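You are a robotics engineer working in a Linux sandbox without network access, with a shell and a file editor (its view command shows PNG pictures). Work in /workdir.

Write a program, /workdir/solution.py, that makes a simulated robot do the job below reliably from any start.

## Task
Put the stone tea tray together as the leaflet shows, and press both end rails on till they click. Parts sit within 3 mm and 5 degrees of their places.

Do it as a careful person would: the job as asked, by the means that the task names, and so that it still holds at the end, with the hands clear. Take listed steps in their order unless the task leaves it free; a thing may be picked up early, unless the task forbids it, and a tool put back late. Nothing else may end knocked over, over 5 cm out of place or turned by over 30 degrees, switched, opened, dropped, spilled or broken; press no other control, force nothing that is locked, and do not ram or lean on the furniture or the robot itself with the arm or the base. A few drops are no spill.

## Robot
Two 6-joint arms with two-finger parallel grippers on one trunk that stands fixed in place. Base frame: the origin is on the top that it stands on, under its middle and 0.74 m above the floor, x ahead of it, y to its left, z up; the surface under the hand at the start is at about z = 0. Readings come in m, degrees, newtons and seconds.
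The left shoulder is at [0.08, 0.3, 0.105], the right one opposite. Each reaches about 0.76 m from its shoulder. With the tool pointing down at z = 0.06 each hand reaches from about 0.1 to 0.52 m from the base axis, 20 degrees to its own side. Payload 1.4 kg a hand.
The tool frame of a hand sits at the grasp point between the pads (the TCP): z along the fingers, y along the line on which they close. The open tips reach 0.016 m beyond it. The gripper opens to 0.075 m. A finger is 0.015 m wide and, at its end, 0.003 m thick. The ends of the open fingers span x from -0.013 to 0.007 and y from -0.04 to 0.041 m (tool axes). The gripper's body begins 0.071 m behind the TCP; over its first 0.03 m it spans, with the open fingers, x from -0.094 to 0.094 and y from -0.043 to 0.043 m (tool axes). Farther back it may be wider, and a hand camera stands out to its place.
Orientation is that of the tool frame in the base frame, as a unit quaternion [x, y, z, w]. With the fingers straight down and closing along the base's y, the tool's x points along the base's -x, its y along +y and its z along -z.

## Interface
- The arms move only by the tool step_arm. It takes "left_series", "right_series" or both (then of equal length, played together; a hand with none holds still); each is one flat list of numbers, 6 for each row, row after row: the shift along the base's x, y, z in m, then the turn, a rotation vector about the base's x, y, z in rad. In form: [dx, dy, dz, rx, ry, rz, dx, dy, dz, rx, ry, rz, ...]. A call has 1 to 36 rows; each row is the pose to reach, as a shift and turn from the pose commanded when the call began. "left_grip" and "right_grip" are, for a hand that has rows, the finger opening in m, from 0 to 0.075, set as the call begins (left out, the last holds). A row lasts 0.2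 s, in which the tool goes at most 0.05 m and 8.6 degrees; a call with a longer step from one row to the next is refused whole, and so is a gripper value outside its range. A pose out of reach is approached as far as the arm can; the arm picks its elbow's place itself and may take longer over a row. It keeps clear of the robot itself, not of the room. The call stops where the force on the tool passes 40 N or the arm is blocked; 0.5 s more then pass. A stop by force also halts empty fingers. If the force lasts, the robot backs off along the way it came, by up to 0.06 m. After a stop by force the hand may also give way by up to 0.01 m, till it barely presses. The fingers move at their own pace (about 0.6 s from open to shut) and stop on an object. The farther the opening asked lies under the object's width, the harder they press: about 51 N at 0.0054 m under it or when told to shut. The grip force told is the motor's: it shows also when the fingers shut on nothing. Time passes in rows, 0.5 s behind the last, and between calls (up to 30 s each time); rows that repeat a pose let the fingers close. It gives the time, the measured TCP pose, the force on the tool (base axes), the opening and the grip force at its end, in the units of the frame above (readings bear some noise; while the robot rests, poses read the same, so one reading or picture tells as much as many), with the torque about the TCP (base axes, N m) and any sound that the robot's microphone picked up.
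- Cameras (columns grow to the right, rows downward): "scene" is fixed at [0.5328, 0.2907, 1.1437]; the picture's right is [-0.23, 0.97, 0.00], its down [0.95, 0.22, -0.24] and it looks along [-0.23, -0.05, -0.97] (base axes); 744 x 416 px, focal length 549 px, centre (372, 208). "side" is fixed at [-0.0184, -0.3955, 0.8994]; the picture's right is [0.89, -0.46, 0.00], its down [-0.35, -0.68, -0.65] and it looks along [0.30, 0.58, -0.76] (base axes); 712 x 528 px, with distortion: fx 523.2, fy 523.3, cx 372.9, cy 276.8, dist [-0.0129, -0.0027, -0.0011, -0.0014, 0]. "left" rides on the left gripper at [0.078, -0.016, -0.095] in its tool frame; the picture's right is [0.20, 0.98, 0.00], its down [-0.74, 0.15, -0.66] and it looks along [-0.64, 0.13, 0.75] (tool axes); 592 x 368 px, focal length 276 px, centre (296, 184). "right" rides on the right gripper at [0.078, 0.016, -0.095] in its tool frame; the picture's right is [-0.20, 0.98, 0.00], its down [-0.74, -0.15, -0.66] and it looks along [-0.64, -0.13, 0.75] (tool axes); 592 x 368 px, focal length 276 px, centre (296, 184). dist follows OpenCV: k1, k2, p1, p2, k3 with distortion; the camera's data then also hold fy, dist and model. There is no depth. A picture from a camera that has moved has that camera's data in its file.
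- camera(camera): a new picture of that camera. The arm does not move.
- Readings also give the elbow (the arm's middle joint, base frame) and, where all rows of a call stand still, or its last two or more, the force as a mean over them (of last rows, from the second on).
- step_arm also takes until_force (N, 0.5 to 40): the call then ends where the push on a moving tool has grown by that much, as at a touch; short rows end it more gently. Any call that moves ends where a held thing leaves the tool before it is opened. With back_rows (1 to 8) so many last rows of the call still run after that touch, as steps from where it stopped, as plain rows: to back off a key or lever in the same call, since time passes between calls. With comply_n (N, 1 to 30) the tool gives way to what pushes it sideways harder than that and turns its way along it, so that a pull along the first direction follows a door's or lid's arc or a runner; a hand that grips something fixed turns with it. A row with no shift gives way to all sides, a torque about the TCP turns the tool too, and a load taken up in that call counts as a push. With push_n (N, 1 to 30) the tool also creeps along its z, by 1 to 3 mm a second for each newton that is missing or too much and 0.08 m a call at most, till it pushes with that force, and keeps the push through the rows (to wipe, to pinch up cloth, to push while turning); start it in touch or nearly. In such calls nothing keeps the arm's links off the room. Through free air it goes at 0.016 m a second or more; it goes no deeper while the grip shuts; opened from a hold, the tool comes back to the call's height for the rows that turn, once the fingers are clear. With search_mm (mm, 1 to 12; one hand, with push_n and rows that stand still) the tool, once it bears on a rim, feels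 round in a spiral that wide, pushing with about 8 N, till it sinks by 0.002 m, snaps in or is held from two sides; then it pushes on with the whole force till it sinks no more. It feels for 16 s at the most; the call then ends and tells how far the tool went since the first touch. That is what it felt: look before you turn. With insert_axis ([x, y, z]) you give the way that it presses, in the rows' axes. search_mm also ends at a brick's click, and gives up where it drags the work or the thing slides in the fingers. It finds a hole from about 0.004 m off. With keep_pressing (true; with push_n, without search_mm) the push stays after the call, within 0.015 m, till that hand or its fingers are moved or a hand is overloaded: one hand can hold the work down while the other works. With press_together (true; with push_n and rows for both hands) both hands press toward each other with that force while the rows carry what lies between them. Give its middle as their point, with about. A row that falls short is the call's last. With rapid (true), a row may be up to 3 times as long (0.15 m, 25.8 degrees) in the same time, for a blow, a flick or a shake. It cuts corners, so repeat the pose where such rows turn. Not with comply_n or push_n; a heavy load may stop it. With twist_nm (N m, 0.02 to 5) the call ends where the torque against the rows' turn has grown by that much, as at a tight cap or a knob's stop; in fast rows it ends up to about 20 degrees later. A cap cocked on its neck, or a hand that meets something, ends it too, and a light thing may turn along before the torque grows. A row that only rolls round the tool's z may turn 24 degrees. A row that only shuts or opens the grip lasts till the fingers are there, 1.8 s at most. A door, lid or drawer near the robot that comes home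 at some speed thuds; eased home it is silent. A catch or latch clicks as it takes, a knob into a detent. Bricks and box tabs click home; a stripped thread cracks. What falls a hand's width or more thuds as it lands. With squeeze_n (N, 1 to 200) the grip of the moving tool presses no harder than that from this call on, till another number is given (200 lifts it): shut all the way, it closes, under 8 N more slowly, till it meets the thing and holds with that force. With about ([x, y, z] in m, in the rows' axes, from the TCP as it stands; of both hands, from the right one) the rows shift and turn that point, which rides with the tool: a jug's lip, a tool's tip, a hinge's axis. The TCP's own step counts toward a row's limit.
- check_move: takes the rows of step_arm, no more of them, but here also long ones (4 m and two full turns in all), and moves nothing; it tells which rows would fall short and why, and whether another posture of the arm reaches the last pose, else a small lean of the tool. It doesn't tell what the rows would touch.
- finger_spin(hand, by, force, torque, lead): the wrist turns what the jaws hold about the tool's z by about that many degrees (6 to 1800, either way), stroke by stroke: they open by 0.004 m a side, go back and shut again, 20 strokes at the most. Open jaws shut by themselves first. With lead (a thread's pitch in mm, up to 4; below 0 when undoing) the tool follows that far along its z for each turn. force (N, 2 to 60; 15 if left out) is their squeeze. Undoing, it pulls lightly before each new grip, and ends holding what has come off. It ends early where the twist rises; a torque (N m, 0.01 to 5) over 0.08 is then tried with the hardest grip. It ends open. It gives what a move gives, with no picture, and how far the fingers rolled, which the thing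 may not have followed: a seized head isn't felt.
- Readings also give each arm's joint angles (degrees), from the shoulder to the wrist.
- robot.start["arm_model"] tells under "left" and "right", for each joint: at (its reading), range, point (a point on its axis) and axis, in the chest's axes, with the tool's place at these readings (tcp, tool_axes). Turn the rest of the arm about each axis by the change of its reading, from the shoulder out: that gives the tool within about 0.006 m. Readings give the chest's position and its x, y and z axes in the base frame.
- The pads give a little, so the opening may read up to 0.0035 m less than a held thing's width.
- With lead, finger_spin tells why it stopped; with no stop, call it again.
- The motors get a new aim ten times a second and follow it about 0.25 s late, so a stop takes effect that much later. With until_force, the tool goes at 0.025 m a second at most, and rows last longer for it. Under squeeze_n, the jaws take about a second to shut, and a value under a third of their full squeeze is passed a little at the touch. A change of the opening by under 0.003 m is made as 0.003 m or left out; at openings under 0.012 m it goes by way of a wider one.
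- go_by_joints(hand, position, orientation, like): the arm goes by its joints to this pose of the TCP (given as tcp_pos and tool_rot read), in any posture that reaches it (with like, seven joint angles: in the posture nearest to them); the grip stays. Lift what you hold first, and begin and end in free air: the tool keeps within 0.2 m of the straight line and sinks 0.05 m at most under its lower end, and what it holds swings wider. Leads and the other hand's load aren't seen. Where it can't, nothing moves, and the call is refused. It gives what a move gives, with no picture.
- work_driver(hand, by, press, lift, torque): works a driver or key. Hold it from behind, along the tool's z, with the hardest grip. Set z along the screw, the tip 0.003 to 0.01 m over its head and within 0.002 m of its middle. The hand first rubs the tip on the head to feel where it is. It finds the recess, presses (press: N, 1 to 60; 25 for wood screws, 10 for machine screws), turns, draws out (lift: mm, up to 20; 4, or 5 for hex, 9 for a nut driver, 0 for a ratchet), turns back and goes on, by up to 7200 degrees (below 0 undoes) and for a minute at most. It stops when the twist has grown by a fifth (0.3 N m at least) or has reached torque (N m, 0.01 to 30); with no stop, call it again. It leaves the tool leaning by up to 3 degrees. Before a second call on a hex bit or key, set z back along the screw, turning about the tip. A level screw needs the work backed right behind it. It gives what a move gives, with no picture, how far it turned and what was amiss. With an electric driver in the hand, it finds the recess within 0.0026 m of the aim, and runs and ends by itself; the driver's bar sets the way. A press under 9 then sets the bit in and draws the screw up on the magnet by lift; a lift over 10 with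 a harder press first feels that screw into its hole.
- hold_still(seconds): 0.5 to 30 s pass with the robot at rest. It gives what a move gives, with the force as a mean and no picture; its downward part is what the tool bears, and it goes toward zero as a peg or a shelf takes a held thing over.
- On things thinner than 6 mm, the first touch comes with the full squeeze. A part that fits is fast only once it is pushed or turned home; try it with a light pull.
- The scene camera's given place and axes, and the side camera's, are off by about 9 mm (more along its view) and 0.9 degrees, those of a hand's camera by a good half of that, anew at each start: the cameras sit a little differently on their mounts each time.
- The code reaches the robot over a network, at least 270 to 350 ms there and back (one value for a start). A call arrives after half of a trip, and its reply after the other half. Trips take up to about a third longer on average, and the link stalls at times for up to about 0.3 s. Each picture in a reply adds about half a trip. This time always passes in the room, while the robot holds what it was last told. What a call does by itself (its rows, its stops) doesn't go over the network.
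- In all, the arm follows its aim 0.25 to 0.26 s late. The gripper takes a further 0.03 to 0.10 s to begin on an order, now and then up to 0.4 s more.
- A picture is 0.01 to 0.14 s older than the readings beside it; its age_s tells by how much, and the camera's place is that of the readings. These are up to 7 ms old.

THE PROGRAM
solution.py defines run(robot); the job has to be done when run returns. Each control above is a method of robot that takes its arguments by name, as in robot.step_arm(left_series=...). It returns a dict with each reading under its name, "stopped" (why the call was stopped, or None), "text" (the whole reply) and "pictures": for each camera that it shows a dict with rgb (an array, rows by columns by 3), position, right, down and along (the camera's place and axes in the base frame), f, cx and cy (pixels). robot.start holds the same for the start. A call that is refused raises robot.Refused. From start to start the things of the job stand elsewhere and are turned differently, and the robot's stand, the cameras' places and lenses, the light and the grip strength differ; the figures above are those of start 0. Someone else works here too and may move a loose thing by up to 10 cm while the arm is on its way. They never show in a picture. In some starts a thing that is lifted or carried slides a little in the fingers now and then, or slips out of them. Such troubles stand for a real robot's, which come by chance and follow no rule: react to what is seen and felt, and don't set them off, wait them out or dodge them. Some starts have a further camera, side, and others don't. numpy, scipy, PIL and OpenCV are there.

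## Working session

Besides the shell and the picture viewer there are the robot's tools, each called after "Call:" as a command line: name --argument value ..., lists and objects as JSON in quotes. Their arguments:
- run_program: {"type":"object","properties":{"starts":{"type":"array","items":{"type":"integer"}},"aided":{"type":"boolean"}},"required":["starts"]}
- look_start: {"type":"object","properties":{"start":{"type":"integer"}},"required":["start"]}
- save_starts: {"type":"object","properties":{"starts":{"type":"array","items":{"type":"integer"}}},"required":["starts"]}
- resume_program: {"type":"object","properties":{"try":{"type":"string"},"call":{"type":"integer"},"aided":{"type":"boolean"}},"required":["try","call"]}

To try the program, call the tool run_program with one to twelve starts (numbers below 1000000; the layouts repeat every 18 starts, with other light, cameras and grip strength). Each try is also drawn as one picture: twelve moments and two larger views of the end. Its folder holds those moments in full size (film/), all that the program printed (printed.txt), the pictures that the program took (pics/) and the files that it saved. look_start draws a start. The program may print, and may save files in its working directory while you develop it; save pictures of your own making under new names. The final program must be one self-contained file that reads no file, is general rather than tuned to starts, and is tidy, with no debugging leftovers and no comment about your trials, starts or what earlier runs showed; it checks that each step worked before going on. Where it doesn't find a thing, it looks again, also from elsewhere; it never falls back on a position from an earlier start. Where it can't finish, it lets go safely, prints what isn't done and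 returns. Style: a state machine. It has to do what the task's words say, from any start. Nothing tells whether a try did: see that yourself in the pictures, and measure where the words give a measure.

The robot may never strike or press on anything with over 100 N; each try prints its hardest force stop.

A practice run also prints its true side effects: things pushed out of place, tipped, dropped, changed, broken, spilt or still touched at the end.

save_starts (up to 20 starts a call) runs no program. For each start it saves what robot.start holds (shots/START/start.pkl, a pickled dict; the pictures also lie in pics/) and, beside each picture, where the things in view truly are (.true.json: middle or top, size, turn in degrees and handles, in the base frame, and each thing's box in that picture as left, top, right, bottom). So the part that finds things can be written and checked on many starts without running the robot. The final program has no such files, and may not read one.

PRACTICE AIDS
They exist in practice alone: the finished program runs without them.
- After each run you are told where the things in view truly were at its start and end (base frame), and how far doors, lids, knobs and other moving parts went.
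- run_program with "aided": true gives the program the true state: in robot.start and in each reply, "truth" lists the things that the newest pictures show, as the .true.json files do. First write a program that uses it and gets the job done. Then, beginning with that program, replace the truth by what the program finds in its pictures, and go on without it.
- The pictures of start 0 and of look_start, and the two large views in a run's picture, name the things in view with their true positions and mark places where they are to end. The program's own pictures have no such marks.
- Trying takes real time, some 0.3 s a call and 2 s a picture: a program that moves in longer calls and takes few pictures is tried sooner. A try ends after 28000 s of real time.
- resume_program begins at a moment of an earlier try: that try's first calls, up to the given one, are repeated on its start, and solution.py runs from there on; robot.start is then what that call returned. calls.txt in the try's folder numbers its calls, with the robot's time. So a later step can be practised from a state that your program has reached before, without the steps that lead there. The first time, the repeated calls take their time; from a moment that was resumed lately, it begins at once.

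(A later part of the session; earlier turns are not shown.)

View /workdir/runs/013_start2/film.png

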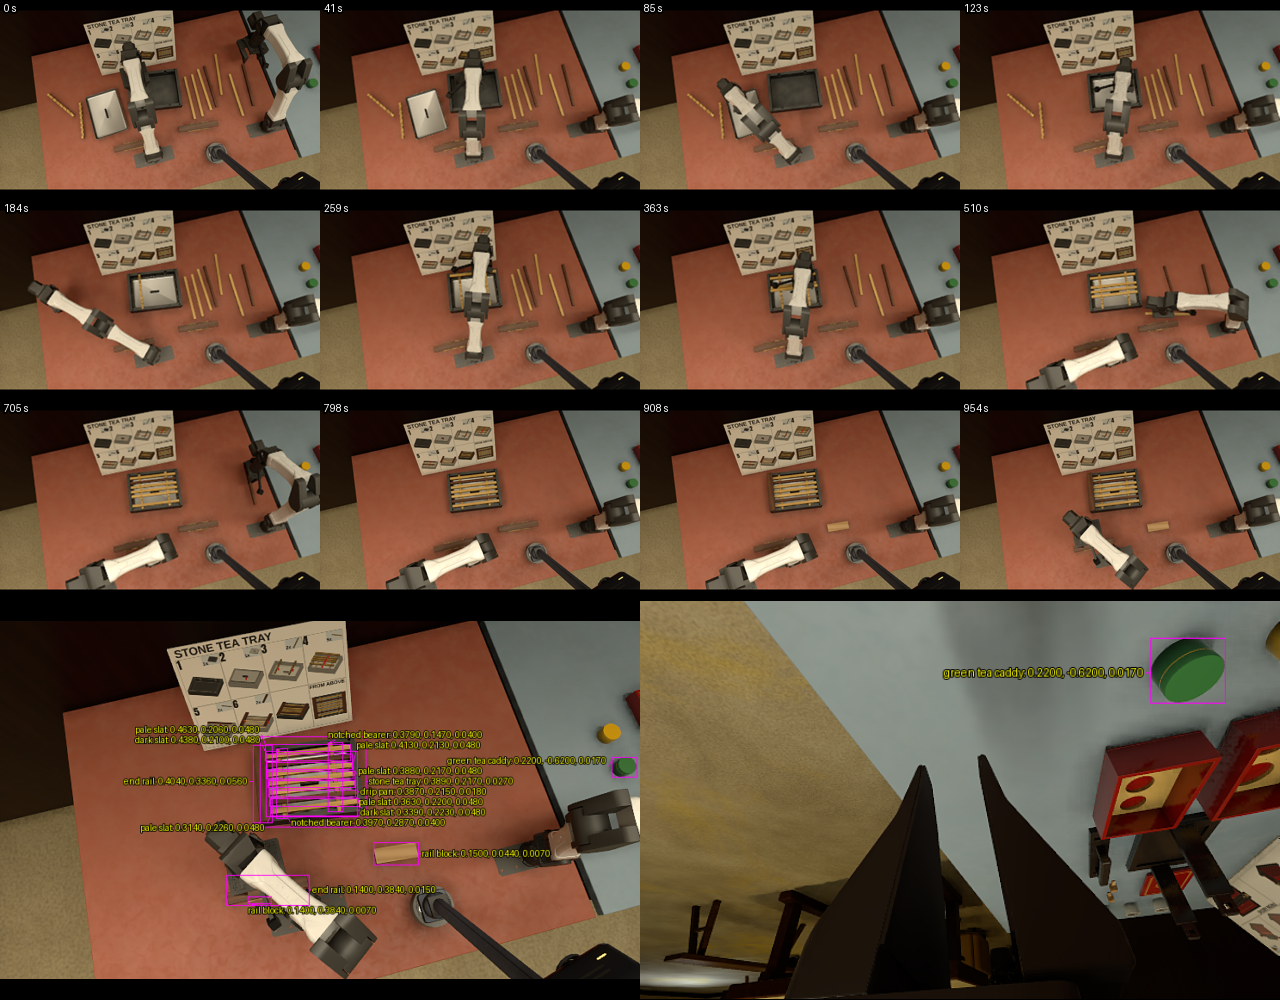

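```bash
cd /workdir && wc -l src/* dev/*.py && cat src/a_geom.py src/b_shapes.py
```

```text
   286 src/a_geom.py
   143 src/b_shapes.py
   166 src/c_vision.py
   205 src/d_survey.py
   144 src/e_arm.py
   177 src/f_plan.py
   400 src/g_job.py
    10 dev/an1.py
     1 dev/cal14.py
  1521 dev/core.py
    74 dev/dbg.py
    21 dev/fit1.py
    49 dev/fit2.py
    30 dev/fit3.py
    37 dev/fit4.py
    12 dev/fit5.py
    26 dev/geo1.py
     6 dev/getx.py
    16 dev/kin_check.py
    19 dev/leaf.py
    20 dev/masks.py
    16 dev/mont.py
    21 dev/rect.py
    48 dev/replay.py
    35 dev/t1.py
    15 dev/t2.py
    34 dev/t3.py
    53 dev/t4.py
    28 dev/t5.py
    36 dev/t6.py
    27 dev/t7.py
     9 dev/tp.py
     9 dev/tri.py
     7 dev/truth.py
   132 dev/vis0.py
    25 dev/x1.py
    46 dev/x2.py
    35 dev/xcal.py
    80 dev/xlib.py
  4019 total
"""Puts the stone tea tray together: drip pan, bearers, pale slats, dark slats, end rails.

Lengths are in metres and joint angles in degrees; poses are 4 x 4 matrices, and small
changes of a pose are 6-vectors (shift, rotation vector). A Kalman filter holds the poses
of all things and cameras together with the errors of the arms, and every picture feeds it
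through a match of model edges. The job itself is the state machine `Assembly`.
"""
import itertools
from collections import namedtuple
from dataclasses import dataclass

import cv2
import numpy as np
from scipy.ndimage import gaussian_filter1d
from scipy.spatial.transform import Rotation

MM = 1e-3
DEG = np.pi / 180
cv2.setNumThreads(1)


# ---------------------------------------------------------------- poses

def pose(position=(0, 0, 0), rotation=np.eye(3)):
    T = np.eye(4)
    T[:3, :3], T[:3, 3] = rotation, position
    return T


def shift(x=0.0, y=0.0, z=0.0):
    return pose((x, y, z))


def turn(axis, degrees):
    """Rotation about the x, y or z axis."""
    i, j = {"x": (1, 2), "y": (2, 0), "z": (0, 1)}[axis]
    T = np.eye(4)
    T[i, i] = T[j, j] = np.cos(degrees * DEG)
    T[j, i] = np.sin(degrees * DEG)
    T[i, j] = -T[j, i]
    return T


def inverse(T):
    return pose(-T[:3, :3].T @ T[:3, 3], T[:3, :3].T)


def exp(step):
    return pose(step[:3], cv2.Rodrigues(np.array(step[3:], float))[0])


def log(T):
    return np.concatenate([T[:3, 3], Rotation.from_matrix(T[:3, :3]).as_rotvec()])


def apply(T, points):
    return np.asarray(points) @ T[:3, :3].T + T[:3, 3]


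def adjoint(T):
    """Carries a small change of pose from the axes of T to the axes that T is given in."""
    x, y, z = T[:3, 3]
    A = np.zeros((6, 6))
    A[:3, :3] = A[3:, 3:] = T[:3, :3]
    A[:3, 3:] = np.array([[0, -z, y], [z, 0, -x], [-y, x, 0]]) @ T[:3, :3]
    return A


def heading(T):
    return np.arctan2(T[1, 0], T[0, 0]) / DEG


def spread(x=0.0, y=0.0, z=0.0, roll=0.0, pitch=0.0, yaw=0.0):
    """Standard deviations of a pose, from millimetres and degrees."""
    return np.array([x * MM, y * MM, z * MM, roll * DEG, pitch * DEG, yaw * DEG])


# ---------------------------------------------------------------- arm kinematics

SIDE = {"left": 1, "right": -1}
DOWN = np.diag([-1.0, 1.0, -1.0, 1.0])
TCP_FROM_WRIST = np.array([0.044, 0, 0.1663])
UPPER_ARM, FOREARM, ELBOW_OFFSET, WRIST_LINK = 0.264, 0.245, 0.06, 0.074
JOINT_MIN = np.array([-148.0, -88, 2, -88, -88, -118])
JOINT_MAX = np.array([148.0, 118, 175, 88, 88, 118])
JOINT_AXES = (2, 1, 1, 1, 0, 2)


def arm_base(hand):
    return shift(0.06, 0.3 * SIDE[hand], 0.105)


def links(base, q):
    """The frames of the six joints and, last, that of the tool."""
    steps = (turn("z", q[0]),
             shift(x=0.02) @ turn("y", q[1]),
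             shift(z=UPPER_ARM) @ turn("y", q[2] - 90),
             shift(FOREARM, 0, ELBOW_OFFSET) @ turn("y", q[3] - 90),
             shift(z=-WRIST_LINK) @ turn("x", q[4]),
             turn("z", q[5]),
             DOWN @ pose(TCP_FROM_WRIST))
    return np.array(list(itertools.accumulate(steps, np.matmul, initial=base))[1:])


def solve_joints(base, T):
    """Joint angles for a tool pose, regardless of their limits; None if it is too far."""
    T = inverse(base) @ T
    wrist = T[:3, 3] - T[:3, :3] @ TCP_FROM_WRIST
    swing = np.arctan2(wrist[1], wrist[0])
    R = turn("z", -swing / DEG) @ T @ DOWN
    pitch = np.arctan2(R[0, 2], R[2, 2])
    out = np.hypot(wrist[0], wrist[1]) - 0.02 + WRIST_LINK * np.sin(pitch)
    up = wrist[2] + WRIST_LINK * np.cos(pitch)
    lower = np.hypot(FOREARM, ELBOW_OFFSET)
    cosine = (out ** 2 + up ** 2 - UPPER_ARM ** 2 - lower ** 2) / (2 * UPPER_ARM * lower)
    if abs(cosine) > 0.97:
        return None
    bend = np.arccos(cosine)
    shoulder = np.arctan2(out, up) - np.arctan2(lower * np.sin(bend), UPPER_ARM + lower * cosine)
    elbow = bend + np.arctan2(ELBOW_OFFSET, FOREARM)
    return np.array([swing, shoulder, elbow, pitch + np.pi - shoulder - elbow,
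                     -np.arcsin(np.clip(R[1, 2], -1, 1)), np.arctan2(R[1, 0], R[1, 1])]) / DEG


def joint_room(q):
    """Degrees left to the nearest joint limit."""
    return -np.inf if q is None else min((q - JOINT_MIN).min(), (JOINT_MAX - q).min())


def gravity_torques(frames):
    joints, axes = frames[:6, :3, 3], frames[range(6), :3, JOINT_AXES]
    centres = np.vstack([joints[0], (joints[1:4] + joints[2:5]) / 2, joints[4],
                         apply(frames[6], (-0.035, 0, -0.09))])
    weights = 9.81 * np.triu(np.tile([0, 1.5, 1.0, 0.45, 0.4, 0.7], (6, 1)))
    levers = weights @ centres - weights.sum(1)[:, None] * joints
    return levers[:, 0] * axes[:, 1] - levers[:, 1] * axes[:, 0]


def camera_mount(hand):
    along = np.array([-0.6429, 0.1331 * SIDE[hand], 0.7543])
    along /= np.linalg.norm(along)
    right = np.array([along[1], -along[0], 0]) / np.hypot(along[0], along[1])
    return pose((0.078, -0.016 * SIDE[hand], -0.0945), np.column_stack([right, np.cross(along, right), along]))


# ---------------------------------------------------------------- the filter

class Filter:
    """Joint covariance of all that is estimated; each member keeps its own mean."""

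    def __init__(self):
        self.cov = np.zeros((0, 0))
        self.members = []

    def enrol(self, member, sigma):
        size = len(self.cov)
        self.cov = np.pad(self.cov, (0, len(sigma)))
        self.members.append(member)
        member.slot = slice(size, size + len(sigma))
        self.blur(member.slot, sigma)

    def blur(self, slot, sigma):
        self.cov[slot, slot] += np.diag(np.square(sigma))

    def fade(self, slot, keep):
        self.cov[slot] *= np.reshape(keep, (-1, 1))
        self.cov[:, slot] *= keep

    def surprise(self, J, residual):
        return residual @ np.linalg.solve(J @ self.cov @ J.T + np.eye(len(J)), residual)

    def update(self, J, residual):
        """Takes in measurements whose noise has unit variance."""
        cross = self.cov @ J.T
        gain = np.linalg.solve(J @ cross + np.eye(len(J)), cross.T).T
        self.cov -= gain @ cross.T
        self.cov = (self.cov + self.cov.T) / 2
        step = gain @ residual
        for member in self.members:
            member.correct(step[member.slot])


class Frame:
    """An uncertain pose, given in the base frame or in a parent that carries it."""

    def __init__(self, estimate, local, sigma, parent=None):
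        self.filter, self.local, self.parent = estimate, local, parent
        estimate.enrol(self, sigma)

    @property
    def world(self):
        return self.local if self.parent is None else self.parent.world @ self.local

    def jacobian(self):
        J = np.zeros((6, len(self.filter.cov))) if self.parent is None else self.parent.jacobian()
        J[:, self.slot] += adjoint(self.world)
        return J

    def against(self, other):
        """Jacobian of this pose as seen from another frame, in its own axes."""
        return adjoint(inverse(self.world)) @ (self.jacobian() - (0 if other is None else other.jacobian()))

    def correct(self, step):
        self.local = self.local @ exp(step)

    def loosen(self, sigma):
        self.filter.blur(self.slot, sigma)

    def reset(self, local, sigma, parent=None):
        self.local, self.parent = local, parent
        self.filter.fade(self.slot, 0.0)
        self.loosen(sigma)

    def pin(self, local, sigma):
        """Takes in the knowledge that the pose is this one, as far as the deviations are finite."""
        J = np.zeros((6, len(self.filter.cov)))
        J[:, self.slot] = np.diag(1 / sigma)
        self.filter.update(J, log(inverse(self.local) @ local) / sigma)

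    def attach(self, parent):
        """Hands the frame over to another parent without moving it."""
        change = np.eye(len(self.filter.cov))
        change[self.slot] = self.against(parent)
        self.filter.cov = change @ self.filter.cov @ change.T
        self.local = self.world if parent is None else inverse(parent.world) @ self.world
        self.parent = parent


class Tool:
    """Where the tool truly is for given joint readings.

    Each joint has a fixed offset, a sag under gravity, a backlash, and a rest that changes
    whenever it moves.
    """
    REST = np.array([0.07, 0.04, 0.04, 0.06, 0.06, 0.06])
    DRIFT = np.array([0.01, 0.015, 0.015, 0.025, 0.025, 0.025])

    def __init__(self, estimate, hand, q):
        self.filter, self.q, self.slack = estimate, q, np.zeros(6)
        lean = exp([0, 0, 0, 0.25 * DEG * SIDE[hand], -0.75 * DEG, 0])
        self.base = Frame(estimate, arm_base(hand) @ lean, spread(6, 5, 3, 0.3, 0.3, 0))
        self.errors = np.array([np.zeros(6), [0, 0.035, 0.02, 0.3, 0.5, 0],
                                [-0.14, -0.04, -0.02, -0.02, -0.02, -0.02], np.zeros(6)])
        estimate.enrol(self, np.concatenate([[1, 0.7, 1.2, 3, 3, 3], [0, 0.03, 0.06, 0.3, 0.4, 0.1],
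                                             [0.04, 0.02, 0.02, 0.02, 0.02, 0.02], self.REST]))
        self.correct(np.zeros(24))

    def correct(self, step):
        self.errors = self.errors + step.reshape(4, 6)
        self.frames = links(self.base.local, self.q + self.deviation(self.q))
        self.world = self.frames[6]

    def factors(self, q):
        return np.array([np.ones(6), gravity_torques(links(self.base.local, q)), self.slack, np.ones(6)])

    def deviation(self, q):
        return (self.errors * self.factors(q)).sum(0)

    def twists(self):
        """Motion of the tool for one degree of each joint."""
        axes = self.frames[range(6), :3, JOINT_AXES]
        return np.hstack([np.cross(self.frames[:6, :3, 3], axes), axes]).T * DEG

    def jacobian(self):
        J = self.base.jacobian()
        J[:, self.slot] = np.tile(self.twists(), 4) * self.factors(self.q).ravel()
        return J

    def moved_to(self, q, slack=None):
        """Takes new joint readings; `slack` tells on which side the backlash now lies."""
        travel = q - self.q
        keep = np.exp(-np.abs(travel) / 0.6)
        rest = slice(self.slot.stop - 6, self.slot.stop)
        self.filter.fade(rest, keep)
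        self.filter.blur(rest, self.REST * np.sqrt(1 - keep ** 2))
        self.filter.blur(slice(self.slot.start, self.slot.start + 6), self.DRIFT * np.sqrt(np.abs(travel).max() / 30))
        self.errors[3] *= keep
        self.q, self.slack = q, np.clip(self.slack + travel / 0.14, -1, 1) if slack is None else slack
        self.correct(np.zeros(24))

    def at(self, q):
        return links(self.base.local, q + self.deviation(q))[6]

    def readings_for(self, T):
        q = solve_joints(self.base.local, T)
        return None if q is None else q - self.deviation(q - self.errors[0])


# ---------------------------------------------------------------- shapes

Edge = namedtuple("Edge", "start end inward on_top contrast")
UP = np.array([0.0, 0, 1])
RED, BLUE, YELLOW = np.array([1.0, 0, 0]), np.array([0.0, 0, 1]), np.array([0.0, 1, -1])
SIGNS = (1, -1)


class Shape:
    """Solid boxes and sampled edges of a thing, given in millimetres.

    The origin is the middle of the underside and x runs lengthwise. Each edge points inward
    to its own face; `contrast` tells whether that face has more (1) or less (-1) of the
    shape's colour than the table behind it, and a top face is lighter than the side below it.
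    """

    def __init__(self, boxes, edges, colour):
        self.boxes = np.sort(np.array(boxes, float), axis=1) * MM
        self.low, self.high = self.boxes[:, 0].min(0), self.boxes[:, 1].max(0)
        self.colour = colour
        rows = []
        for number, edge in enumerate(edges):
            start, run = np.array(edge.start, float), np.subtract(edge.end, edge.start)
            length = np.linalg.norm(run)
            count = int(np.clip(length / 2.5, 1, 4 + length / 9))
            rows += [[*(start + run * (k + 1) / (count + 1)) * MM, *run / length, *edge.inward,
                      edge.on_top, edge.contrast, number] for k in range(count)]
        rows = np.array(rows).reshape(-1, 12)
        self.points, self.directions, self.inward = rows[:, :3], rows[:, 3:6], rows[:, 6:9]
        self.on_top, self.contrast, self.edge = rows[:, 9] > 0, rows[:, 10], rows[:, 11].astype(int)


def outline(x0, x1, y, z, contrast, on_top=True, hollow=False, corner=0):
    """The edges of a level rectangle: of a top face, of a hole in one, or of a foot."""
    sense = -1 if hollow else 1
    sides = [((x0 + corner, s * y, z), (x1 - corner, s * y, z), (0, -s * sense, 0)) for s in SIGNS]
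    ends = [((x, corner - y, z), (x, y - corner, z), (s * sense, 0, 0)) for x, s in ((x0, 1), (x1, -1))]
    return [Edge(a, b, inward if on_top else UP, on_top, contrast) for a, b, inward in sides + ends]


def bar_shape(length, width, height, bevel, colour, contrast):
    x, y = length / 2, width / 2
    edges = outline(-x, x, y - bevel, height, contrast) + outline(-x, x, y, 1, 0, on_top=False)
    return Shape([[(-x, -y, 0), (x, y, height)]], edges, colour)


def bearer_shape():
    ends = [-95.5] + [notch + s * 7 for notch in range(-75, 76, 25) for s in (-1, 1)] + [95.5]
    boxes, edges = [[(-95.5, -6, 0), (95.5, 6, 11)]], outline(-95.5, 95.5, 6, 2.2, 0, on_top=False)
    for x0, x1 in zip(ends[::2], ends[1::2]):
        boxes.append([(x0, -6, 11), (x1, 6, 17.8)])
        edges += outline(x0, x1, 6, 17.8, 1)
    for x0, x1 in zip(ends[1::2], ends[2::2]):
        edges += outline(x0, x1, 6, 11, 1)
    return Shape(boxes, edges, YELLOW)


def pan_shape():
    boxes = [[(-118, -85, 0), (118, 85, 2)], [(-24, -4, 2), (24, 4, 20)]]
    boxes += [[(117 * s, -75, 0), (118 * s, 75, 18)] for s in SIGNS]
    boxes += [[(-108, 84 * s, 0), (108, 85 * s, 18)] for s in SIGNS]
    rim = [edge._replace(on_top=False) for edge in outline(-118, 118, 85, 18, 1, corner=14)]
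    fin = outline(-23.6, 23.6, 3.6, 20, -1, corner=1) + outline(-24, 24, 4, 2, -1, on_top=False, corner=1)
    return Shape(boxes, rim + fin, BLUE)


def tray_shape():
    boxes = [[(-135, -102, 0), (135, 102, 8)]]
    edges = outline(-135, 135, 102, 54, -1) + outline(-135, 135, 102, 2.3, -1, on_top=False)
    for s in SIGNS:
        boxes += [[(121 * s, -102, 0), (135 * s, 102, 54)], [(-135, 88 * s, 0), (135, 102 * s, 30)],
                  [(-135, 96 * s, 0), (135, 102 * s, 54)]]
        edges.append(Edge((121 * s, -88, 54), (121 * s, 88, 54), (s, 0, 0), True, 0))
        for x0, x1 in ((-121, -76.5), (-63.5, 63.5), (76.5, 121)):
            boxes.append([(x0, 88 * s, 0), (x1, 102 * s, 54)])
            edges.append(Edge((x0, 88 * s, 54), (x1, 88 * s, 54), (0, s, 0), True, 0))
        for t in SIGNS:
            edges.append(Edge((135 * t, 102 * s, 2), (135 * t, 102 * s, 54), (-t, -s, 0), False, 0))
            edges.append(Edge((63.5 * t, 96 * s, 54), (76.5 * t, 96 * s, 54), (0, s, 0), True, 1))
            edges += [Edge((x * t, 88 * s, 54), (x * t, 96 * s, 54), (side * t, 0, 0), True, 1)
                      for x, side in ((63.5, -1), (76.5, 1))]
            for out in (turn("z", angle)[:3, 0] for angle in range(0, 360, 60)):
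                rim = np.array([120 * t, 95 * s, 54]) + 3.4 * out
                edges.append(Edge(rim - np.cross(UP, out), rim + np.cross(UP, out), out, True, 1))
    return Shape(boxes, edges, RED)


FINGER_OUTER = np.array([(6.0, 3.1, 13.0), (6.2, 7.5, -12.0), (6.2, 23.0, -49.1), (3.0, 26.4, -56.6)])
FINGER_INNER = np.array([(-7.3, 0, 11.8), (-17.6, 0.05, 0.7), (-35.3, 1.3, -19.2)])
FINGER_SOLIDS = (np.vstack([FINGER_OUTER[:2], FINGER_INNER[:2], (6, 0, 16), (6, 3, 16), (-7, 0, 16), (6, 0, -12)]),
                 np.vstack([FINGER_OUTER[1:], FINGER_INNER[1:], (6, 0, -12), (7, 0, -62), (7, 26, -62),
                            (-70, 1.5, -60)]))
PALM = np.array(list(itertools.product((-60, 9), (-66, 66), (-58, -85))))


def finger_shape(gap):
    edges = []
    for s in SIGNS:
        outer, inner = ((line + (0, gap / 2 / MM, 0)) * (1, s, 1) for line in (FINGER_OUTER, FINGER_INNER))
        edges += [Edge(a, b, (0, -s, 0), False, -1) for a, b in zip(outer, outer[1:])]
        if gap > 0.05:
            edges += [Edge(a, b, (0, s, 0), False, -1) for a, b in zip(inner, inner[1:])]
    return Shape([[(0, 0, 0), (0, 0, 0)]], edges, RED)


@dataclass
class Grip:
    """How a part is taken: where the fingertips lie from its middle and above its underside,
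    its width there, and the height above its seat from which the tray guides it."""
    offset: float
    depth: float
    width: float
    entry: float


@dataclass(eq=False)
class Kind:
    """A sort of thing, the height at which it lies about, and its seats in the tray."""
    name: str
    shape: Shape
    rest: float
    grip: Grip = None
    seats: list = ()


def notches(*numbers):
    return [shift(0, (number - 4) * 25 * MM, 41 * MM) for number in numbers]


SLAT_GRIP = Grip(0, 3.5 * MM, 13 * MM, 13 * MM)
TRAY = Kind("stone tray", tray_shape(), 0)
LEAFLET = Kind("leaflet", Shape([[(0, -210, 0), (120, 210, 330)]], [], BLUE), 0)
BLOCK = Kind("rail block", bar_shape(110, 40, 14, 0, YELLOW, 1), 0)
PAN = Kind("drip pan", pan_shape(), 0, Grip(0, 6 * MM, 8 * MM, 46 * MM), [shift(z=8.3 * MM)])
BEARER = Kind("bearer", bearer_shape(), 0, Grip(37.5 * MM, 4 * MM, 12 * MM, 24 * MM),
              [shift(s * 70 * MM, 0, 30 * MM) @ turn("z", 90) for s in SIGNS])
PALE_SLAT = Kind("pale slat", bar_shape(240, 13, 13, 0, YELLOW, 1), 0, SLAT_GRIP, notches(1, 3, 4, 5, 7))
DARK_SLAT = Kind("dark slat", bar_shape(240, 13, 13, 0.15, RED, -1), 0, SLAT_GRIP, notches(2, 6))
RAIL = Kind("end rail", bar_shape(204, 30, 12, 0.35, RED, -1), 13 * MM, Grip(45 * MM, 4 * MM, 30 * MM, 11 * MM),
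            [shift(s * 120 * MM, 0, 54 * MM) @ turn("z", 90) for s in SIGNS])
LEAFLET_STEPS = (PAN, BEARER, PALE_SLAT, DARK_SLAT, RAIL)
```

```bash
cd /workdir && cat src/c_vision.py src/d_survey.py
```

```text
# ---------------------------------------------------------------- matching edges in a picture

Match = namedtuple("Match", "rows residual quality ends count pose")
EDGE_LEVEL = 8.0


def picture_pose(picture):
    axes = np.column_stack([picture[name] for name in ("right", "down", "along")])
    return pose(picture["position"], Rotation.from_matrix(axes).as_matrix())


class View:
    """One picture, the frame of the camera that took it, and a mask of what the robot hides."""

    def __init__(self, picture, camera):
        self.camera, self.focal = camera, picture["f"]
        self.centre = np.array([picture["cx"], picture["cy"]]) - 0.5
        self.image = cv2.GaussianBlur(picture["rgb"].astype(np.float32), (0, 0), 0.6)
        self.hidden = np.zeros(self.image.shape[:2], np.uint8)

    def project(self, points):
        return self.focal * points[..., :2] / np.maximum(points[..., 2:], 1e-3) + self.centre

    def shows(self, pixels, border=3):
        size = np.array(self.hidden.shape[::-1]) - 1
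        index = np.clip(pixels, 0, size).round().astype(int)
        inside = ((pixels > border) & (pixels < size - border)).all(-1)
        return inside & (self.hidden[index[..., 1], index[..., 0]] == 0)

    def hide(self, points, margin):
        """Masks the convex outline of points that are given in the camera's frame."""
        hull = cv2.convexHull(self.project(points).clip(-5000, 5000).round().astype(np.int32))
        cv2.fillConvexPoly(self.hidden, hull, 1)
        cv2.polylines(self.hidden, [hull], True, 1, 2 * margin + 1)

    def sample(self, pixels):
        return cv2.remap(self.image, pixels.astype(np.float32), None, cv2.INTER_LINEAR,
                         borderMode=cv2.BORDER_REPLICATE)


def blocked(eye, points, boxes, grow):
    """Which lines of sight from the eye to the points pass through one of the boxes."""
    rays = (points - eye)[:, None]
    rays = np.where(np.abs(rays) < 1e-9, 1e-9, rays)
    a, b = (boxes[:, 0] - grow - eye) / rays, (boxes[:, 1] + grow - eye) / rays
    enter, leave = np.minimum(a, b).max(-1), np.maximum(a, b).min(-1)
    return ((enter < leave) & (enter < 1) & (leave > 0)).any(1)


class Matcher:
    """Finds the pose of a shape in a view, near a predicted pose of known covariance."""

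    def __init__(self, view, shape, predicted, cov, blockers=(), on_table=True):
        self.view, self.shape, self.predicted, self.on_table = view, shape, predicted, on_table
        self.cov = cov + np.diag(spread(0.05, 0.05, 0.05, 0.01, 0.01, 0.01) ** 2)
        self.stiffness = np.linalg.inv(self.cov)
        self.clear = np.ones(len(shape.points), bool)
        for seen, boxes in blockers:
            points = apply(inverse(seen) @ predicted, shape.points)
            self.clear &= ~blocked(inverse(seen)[:3, 3], points, boxes, 0.8 * MM)

    def visible(self, T):
        points = apply(T, self.shape.points)
        shown = self.clear & (points[:, 2] > 0.03) & self.view.shows(self.view.project(points))
        shown[shown] = ~blocked(inverse(T)[:3, 3], self.shape.points[shown], self.shape.boxes, -0.15 * MM)
        return np.flatnonzero(shown)

    def geometry(self, T, chosen):
        """Pixels of the samples, their edges' normals, and how a change of pose moves them across."""
        own = self.shape.points[chosen]
        points = apply(T, own)
        pixels = self.view.project(points)
        tangents = self.view.project(apply(T, own + 1e-4 * self.shape.directions[chosen])) - pixels
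        normals = tangents[:, ::-1] * (-1, 1) / (np.linalg.norm(tangents, axis=1, keepdims=True) + 1e-12)
        depth = points[:, 2:]
        pull = np.hstack([normals, -(normals * points[:, :2]).sum(1, keepdims=True) / depth])
        pull = self.view.focal / depth * pull @ T[:3, :3]
        return pixels, normals, np.hstack([pull, np.cross(own, pull)])

    def strengths(self, T, chosen, pixels, normals, J, reach):
        """Edge strength across each sample, in steps of half a pixel."""
        shape = self.shape
        offsets = np.arange(-reach - 1, reach + 1.01, 0.5)
        grid = pixels[:, None] + offsets[:, None] * normals[:, None]
        tangents = (normals[:, ::-1] * (1, -1))[:, None]
        colours = sum(self.view.sample(grid + k * tangents) for k in (-1.5, 0, 1.5)) / 3
        change = colours[:, 3:-1] - colours[:, 1:-3]
        strength = np.linalg.norm(change, axis=-1) / np.sqrt(colours[:, 2:-2].mean(-1) / 200 + 0.25)
        inward, contrast = shape.inward[chosen], shape.contrast[chosen]
        crease = shape.on_top[chosen] & (((inverse(T)[:3, 3] - shape.points[chosen]) * inward).sum(1) < 0)
        expected = np.where(crease, 1, contrast if self.on_table else np.maximum(contrast, 0))
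        expected = expected * np.sign((J[:, :3] * inward).sum(1))
        signed = np.where(crease[:, None], change.sum(-1), change @ shape.colour) * expected[:, None]
        return offsets[2:-2], np.where(signed < 0, 0.15, 1) * strength, self.view.shows(grid[:, 2:-2], 1)

    def search(self, T, scale, random):
        """Coarse-to-fine random search among the poses that the covariance allows."""
        chosen = self.visible(T)
        if len(chosen) < 8:
            return T
        chosen = chosen[::1 + len(chosen) // 250]
        pixels, normals, J = self.geometry(T, chosen)
        root = np.linalg.cholesky(self.cov) * scale
        reach = int(np.clip(3 * np.percentile(np.linalg.norm(J @ root, axis=1), 95), 4, 60))
        offsets, strength, shown = self.strengths(T, chosen, pixels, normals, J, reach)
        score = shown * strength ** 2 / (strength ** 2 + 4 * EDGE_LEVEL ** 2)
        score = np.pad(score - 0.7 * gaussian_filter1d(score, 16, axis=1), ((0, 0), (1, 1)))
        score *= (6 / np.bincount(self.shape.edge[chosen])[self.shape.edge[chosen]].clip(3, 20))[:, None] ** 0.5
        so_far = log(inverse(self.predicted) @ T)
        steps = np.vstack([np.zeros(6), random.normal(size=(2500, 6)) @ root.T * 1.2])
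        blur = reach / 10
        for _ in range(6):
            blurred = gaussian_filter1d(score, max(1, 2 * blur), axis=1) * max(1, blur) ** 0.7
            index = ((steps @ J.T + reach) * 2 + 1.5).astype(int).clip(0, len(offsets) + 1)
            total = blurred[np.arange(len(J)), index].sum(1)
            total -= 0.4 * (((steps + so_far) @ self.stiffness) * (steps + so_far)).sum(1)
            best = steps[np.argsort(-total)[:25]]
            near = np.linalg.cholesky(np.linalg.inv(2 * self.stiffness + 5 * J.T @ J / len(J) / max(blur, 0.5) ** 2))
            steps = np.vstack([best, np.repeat(best, 32, 0) + random.normal(size=(800, 6)) @ near.T])
            blur *= 0.6
        return T @ exp(best[0])

    def refine(self, T):
        """Pulls each sample to its nearest edge; gives what the picture alone says of the pose."""
        for tolerance in (2.5, 1.7, 1.2, 1.0, 0.8):
            chosen = self.visible(T)
            if len(chosen) < 8:
                return None
            pixels, normals, J = self.geometry(T, chosen)
            offsets, strength, shown = self.strengths(T, chosen, pixels, normals, J, 6)
            before, middle, after = strength[:, :-2], strength[:, 1:-1], strength[:, 2:]
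            sure = (middle > before) & (middle >= after) & shown[:, :-2] & shown[:, 2:]
            sure = sure * middle ** 2 / (middle ** 2 + EDGE_LEVEL ** 2)
            peak = np.arange(len(J)), (sure / (1 + (offsets[1:-1] / tolerance / 1.5) ** 2)).argmax(1)
            bulge = np.minimum((before - 2 * middle + after)[peak], -1e-6)
            found = offsets[1:-1][peak[1]] + 0.25 * np.clip((before - after)[peak] / bulge, -1, 1)
            edge = self.shape.edge[chosen]
            so_far, step = log(inverse(self.predicted) @ T), np.zeros(6)
            for _ in range(3):
                miss = found - J @ step
                support = sure[peak] / (1 + (miss / tolerance) ** 2) ** 2
                weight = support / (0.3 + 0.04 * np.bincount(edge, support)[edge])
                information, pull = (J.T * weight) @ J, (J.T * weight) @ found
                step = np.linalg.solve(information + self.stiffness, pull - self.stiffness @ so_far)
            T = T @ exp(step)
        values, vectors = np.linalg.eigh(information)
        values = np.sqrt(values.clip(1e-3))
        rows = values[:, None] * vectors.T
        agrees = sure[peak] * (np.abs(miss) < 1.3)
        across = np.abs(self.shape.directions[chosen, 1]) > 0.9
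        ends = agrees[across].mean() if across.sum() > 2 else None
        self.detail = (chosen, pixels, normals, found, miss, agrees, J)
        return Match(rows, vectors.T @ pull / values + rows @ so_far, agrees.mean(), ends, len(chosen), T)

    def run(self):
        T, random = self.predicted, np.random.default_rng(0)
        chosen = self.visible(T)
        if len(chosen) < 8:
            return None
        J = self.geometry(T, chosen)[2]
        doubt = np.sqrt(((J @ self.cov) * J).sum(1).max())
        for scale in (1, 0.6, 0.3)[:np.searchsorted((1.2, 3, 10), doubt)]:
            T = self.search(T, scale, random)
        return self.refine(T)


# ---------------------------------------------------------------- finding things on the table

Plate = namedtuple("Plate", "image seen")
PLATE_ORIGIN, PLATE_STEP, PLATE_SIZE = np.array([-0.06, -0.95]), 2.5 * MM, (350, 760)


class Sighting:
    """A thing as a fixed camera saw it; its place follows what is learnt about that camera."""

    def __init__(self, kind, T, score=1.0, camera=None, to_camera=np.eye(4)):
        self.kind, self.score, self.camera = kind, score, camera
        self.seen, self.height = to_camera @ T, T[2, 3]

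    @property
    def pose(self):
        if self.camera is None:
            return self.seen
        T, eye = self.camera.world @ self.seen, self.camera.world[:3, 3]
        return pose(eye + (T[:3, 3] - eye) * (self.height - eye[2]) / (T[2, 3] - eye[2])) @ turn("z", heading(T))


def plate_points():
    return PLATE_ORIGIN + PLATE_STEP * np.stack(np.meshgrid(*map(np.arange, PLATE_SIZE), indexing="ij"), -1)


def flatten(views, height):
    """The level plane at a height, as a camera's views show it where the robot leaves it free."""
    points = np.concatenate([plate_points(), np.full((*PLATE_SIZE, 1), height)], -1)
    total, count = np.zeros((*PLATE_SIZE, 3), np.float32), np.zeros(PLATE_SIZE, np.float32)
    for view in views:
        local = apply(inverse(view.camera.world), points)
        pixels = view.project(local)
        seen = view.shows(pixels, 1) & (local[..., 2] > 0.05)
        total += view.sample(pixels) * seen[..., None]
        count += seen
    return Plate(total / np.maximum(count, 1)[..., None], count > 0)


def strip(x0, x1, y, count):
    return np.column_stack([np.linspace(x0, x1, count), np.full(count, y)]) * MM


def ring(x, y, count):
    """Points round a rectangle, leaving out its corners."""
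    along, across = (strip(20 - a, a - 20, b, count) for a, b in ((x, y), (y, x)))
    return np.vstack([along, -along, across[:, ::-1], -across[:, ::-1]])


class Overview:
    """Colour cues in the views of one camera, and templates that find the things in them."""

    def __init__(self, views):
        self.low, self.high = flatten(views, 0.012), flatten(views, 0.05)
        self.source, self.eye = (views[0].camera, inverse(views[0].camera.world)), views[0].camera.world[:3, 3]
        bare, self.table_colour = self.bare_table()
        self.cues = {**self.colour_cues(self.low), "stone": self.colour_cues(self.high)["stone"]}
        _, labels, stats, _ = cv2.connectedComponentsWithStats(cv2.morphologyEx(bare, cv2.MORPH_OPEN, np.ones((7, 7))))
        large = np.flatnonzero(stats[1:, cv2.CC_STAT_AREA] > 0.15 * stats[1:, cv2.CC_STAT_AREA].max(initial=0)) + 1
        if not len(large):
            raise Setback("the table is not in sight")
        self.top = np.zeros(PLATE_SIZE, np.uint8)
        cv2.fillConvexPoly(self.top, cv2.convexHull(cv2.findNonZero(np.isin(labels, large).astype(np.uint8))), 1)
        self.open = cv2.erode(self.top, np.ones((3, 3))).astype(np.float32)
        for foot in ((0, 0, 0.02), (0.06, 0.3, 0), (0.06, -0.3, 0)):
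            self.claim(pose(foot), -np.array([0.04, 0.1 if foot[1] else 0.04, 0]), np.array([0.04, 0.1 if foot[1] else 0.04, 0]), 0)

    def bare_table(self):
        """Where the table is bare, and its colour everywhere, as light and soft shadows shade it."""
        x, y = plate_points().transpose(2, 0, 1)
        logs = np.log(self.low.image + 1)
        tints = cv2.blur(np.diff(logs, axis=-1), (3, 3))
        ahead = self.low.seen & (x > 0.05) & (x < 0.5) & (np.abs(y) < 0.45)
        samples = tints[ahead][::7]
        crowd = [(np.abs(samples - tint).max(1) < 0.06).sum() for tint in samples[::20]]
        bare = self.low.seen & (np.abs(tints - samples[::20][np.argmax(crowd)]).max(-1) < 0.09)
        level = np.median(logs[bare & ahead], axis=0)
        bare &= logs[..., 0] > level[0] - 1
        for _ in range(3):
            for radius, trust in ((51, 1e-3), (21, 0.05)):
                near = [cv2.blur(cv2.blur(field.astype(np.float32), (radius, radius)), (radius, radius))
                        for field in (logs * bare[..., None], bare)]
                level = (near[0] + trust * level) / (near[1][..., None] + trust)
            bare = self.low.seen & (np.abs(tints - np.diff(level, axis=-1)).max(-1) < 0.06) & (np.abs(logs - level)[..., 0] < 0.25)
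        return bare.astype(np.uint8), np.exp(level)

    def colour_cues(self, plate):
        red, green, blue = ((plate.image + 1) / self.table_colour).transpose(2, 0, 1)
        hue = np.log(green / red)
        grey = ((hue - 0.12) / 0.12).clip(0, 1)
        pale = np.minimum(green - 1, 2.5 * (green - blue)).clip(-0.05, 0.6)
        too_light = np.maximum(pale - 0.12, green - 1.4).clip(0)
        cues = {"table": ((0.17 - hue) / 0.07).clip(0, 1) * ((red - 0.3) / 0.15).clip(0, 1),
                "pale": pale,
                "dark": (0.5 * (0.85 - red).clip(0) + hue.clip(-0.1, 0.25) - 3 * too_light).clip(-0.02),
                "stone": grey * ((0.85 - red) / 0.15).clip(0, 1),
                "white": grey * ((np.minimum(green, blue) - 0.9) / 0.4).clip(0, 1) * ((blue / green - 0.85) / 0.1).clip(0, 1)}
        return {name: np.where(plate.seen, cue, np.nan).astype(np.float32) for name, cue in cues.items()}

    @staticmethod
    def cells(places, points):
        """Plate coordinates of template points, for rows of x, y and heading."""
        cos, sin = np.cos(places[:, 2:] * DEG), np.sin(places[:, 2:] * DEG)
        x = places[:, :1] + cos * points[:, 0] - sin * points[:, 1] - PLATE_ORIGIN[0]
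        y = places[:, 1:2] + sin * points[:, 0] + cos * points[:, 1] - PLATE_ORIGIN[1]
        return (y / PLATE_STEP).astype(np.float32), (x / PLATE_STEP).astype(np.float32)

    def read(self, cue, places, points):
        image = self.cues[cue] if isinstance(cue, str) else cue
        return cv2.remap(image, *self.cells(places, points), cv2.INTER_LINEAR,
                         borderMode=cv2.BORDER_CONSTANT, borderValue=np.nan)

    def share(self, cue, places, points, unseen=0.4):
        return np.nan_to_num(self.read(cue, places, points), nan=unseen).mean(1)

    def bar_score(self, places, cue, length, width):
        """How well a bar stands out from both its flanks along its length, and not beyond."""
        beyond = length / 2 + np.array([8, 15, 22])
        stations = np.concatenate([np.linspace(5 - length / 2, length / 2 - 5, 16), beyond, -beyond])
        one, other, *flanks, free = (
            self.read(image, places, np.column_stack([stations, np.full(len(stations), y)]) * MM)
            for image, y in ((cue, 5 - width / 2), (cue, width / 2 - 5), (cue, -width / 2 - 8), (cue, width / 2 + 8), (self.open, 0)))
        ridge = (np.minimum(one, other) - np.fmax(*flanks).clip(0)) / (np.maximum(one, other) + 0.06)
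        ridge = np.nan_to_num(1.3 * ridge.clip(-0.15) * free, nan=0.25)
        return 0.8 * ridge[:, :16].mean(1) + 0.2 * ridge[:, [0, 15]].mean(1) - 0.6 * ridge[:, 16:].clip(0).mean(1)

    def score(self, kind, places):
        if kind is TRAY:
            return (self.share("stone", places, ring(128, 95, 8)) + 0.3 * self.share("stone", places, ring(132, 99, 8))
                    - 0.3 * self.share("stone", places, ring(141, 108, 8)) - 0.7 * self.share("stone", places, ring(165, 132, 8)))
        if kind is PAN:
            floor = self.share("white", places, np.vstack([ring(95, 62, 6), ring(55, 30, 3)]))
            return (floor - self.share("table", places, ring(112, 79, 8)) - 0.7 * self.share("white", places, ring(126, 93, 8))
                    - 0.4 * self.share("white", places, strip(-18, 18, 0, 5)) + 0.3 * self.share("table", places, ring(126, 93, 8)))
        length, width = (kind.shape.high - kind.shape.low)[:2] / MM
        return self.bar_score(places, "pale" if kind.shape.colour is YELLOW else "dark", length, width)

    def leaflet_score(self, places):
        """The leaflet's white foot, with no white before it or beyond its ends."""
        foot = self.share("white", places, np.vstack([strip(-200, 200, y, 14)[:, ::-1] for y in (4, 9)]))
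        before = self.share("white", places, np.vstack([strip(-200, 200, y, 14)[:, ::-1] for y in (-6, -14)]))
        beside = self.share("white", places, np.vstack([strip(220, 250, 6, 3)[:, ::-1] * (1, s) for s in SIGNS]))
        facing = np.cos((places[:, 2] - np.arctan2(places[:, 1], places[:, 0] + 0.5) / DEG) * DEG) > 0.7
        return (foot - before - 0.3 * beside) * facing

    def best_places(self, score, seeds, spacing, angles, count):
        """Local maxima of a template's score, from starting points on a grid."""
        centres = plate_points()[::spacing, ::spacing][seeds[::spacing, ::spacing]]
        if not len(centres):
            return []
        rough = np.array([score(np.column_stack([centres, np.full(len(centres), a)])) for a in angles])
        places, values = np.column_stack([centres, angles[rough.argmax(0)]]), rough.max(0)
        random, found = np.random.default_rng(0), []
        while len(found) < count and values.max() > 0.1:
            place = start = places[values.argmax()]
            for scale in (2, 1, 0.5, 0.3):
                steps = random.normal(size=(300, 3)) * (5 * MM, 2 * MM, 1) * scale
                steps[:, :2] = steps[:, :2] @ turn("z", place[2])[:2, :2].T
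                tries = np.vstack([place, place + steps])
                place = tries[score(tries).argmax()]
            found.append((score(place[None])[0], place))
            offsets = (places[:, :2] - start[:2]) @ turn("z", place[2])[:2, :2]
            values[(np.abs(offsets) < (0.06, 0.012)).all(1)] = 0
        return sorted(found, key=lambda entry: -entry[0])

    def claim(self, T, low, high, margin):
        """Takes the patch that a thing covers out of the search for others."""
        corners = apply(T, list(itertools.product(*zip(low - margin, high + margin))))
        corners = self.eye + (corners - self.eye) * ((0.012 - self.eye[2]) / (corners[:, 2] - self.eye[2]))[:, None]
        cells = ((corners[:, :2] - PLATE_ORIGIN) / PLATE_STEP).round().astype(np.int32)
        cv2.fillConvexPoly(self.open, cv2.convexHull(np.ascontiguousarray(cells[:, ::-1])), 0)

    def sighting(self, kind, value, place):
        """Moves a find from the plane that it was made in to the height of the thing's top."""
        plane, top = (0.05, 0.054) if kind is TRAY else (0.012, kind.rest + kind.shape.high[2] - 3 * MM)
        centre = self.eye[:2] + (place[:2] - self.eye[:2]) * (top - self.eye[2]) / (plane - self.eye[2])
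        return Sighting(kind, shift(*centre, kind.rest) @ turn("z", place[2]), value, *self.source)

    def find_leaflet(self):
        seeds = (self.cues["white"] > 0.5) & (cv2.dilate(self.top, np.ones((9, 9))) > 0) & (plate_points()[..., 0] > 0.3)
        for value, place in self.best_places(self.leaflet_score, seeds, 3, np.arange(-60.0, 61, 3), 3)[:1]:
            if value > 0.45:
                T = shift(*place[:2]) @ turn("z", place[2])
                self.claim(T, np.array([0, -0.21, 0]), np.array([0.3, 0.21, 0.02]), 0.01)
                return Sighting(LEAFLET, T, value, *self.source)
        return None

    def find(self, kinds, limit, counts):
        """The best places for things of these kinds, none of them on the patch of another."""
        finds = []
        for kind in kinds:
            seeds, spacing, step = self.open > 0, 4, 6.0
            if kind not in (TRAY, PAN):
                cue = np.nan_to_num(self.cues["pale" if kind.shape.colour is YELLOW else "dark"])
                seeds, spacing, step = seeds & (cv2.GaussianBlur(cue, (0, 0), 1) > 0.05), 2, 3.0
            finds += [(value, place, kind) for value, place in self.best_places(
                lambda places: self.score(kind, places), seeds, spacing, np.arange(0, 180, step), 2 * counts[kind] + 2)]
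        sightings = []
        for value, place, kind in sorted(finds, key=lambda entry: -entry[0]):
            free = self.share(self.open, place[None], strip(-50, 50, 0, 9), 0)[0]
            if value > limit and free > 0.6 and sum(s.kind is kind for s in sightings) < counts[kind]:
                sightings.append(self.sighting(kind, value, place))
                self.claim(sightings[-1].pose, kind.shape.low, kind.shape.high, 3 * MM)
        return sightings
```

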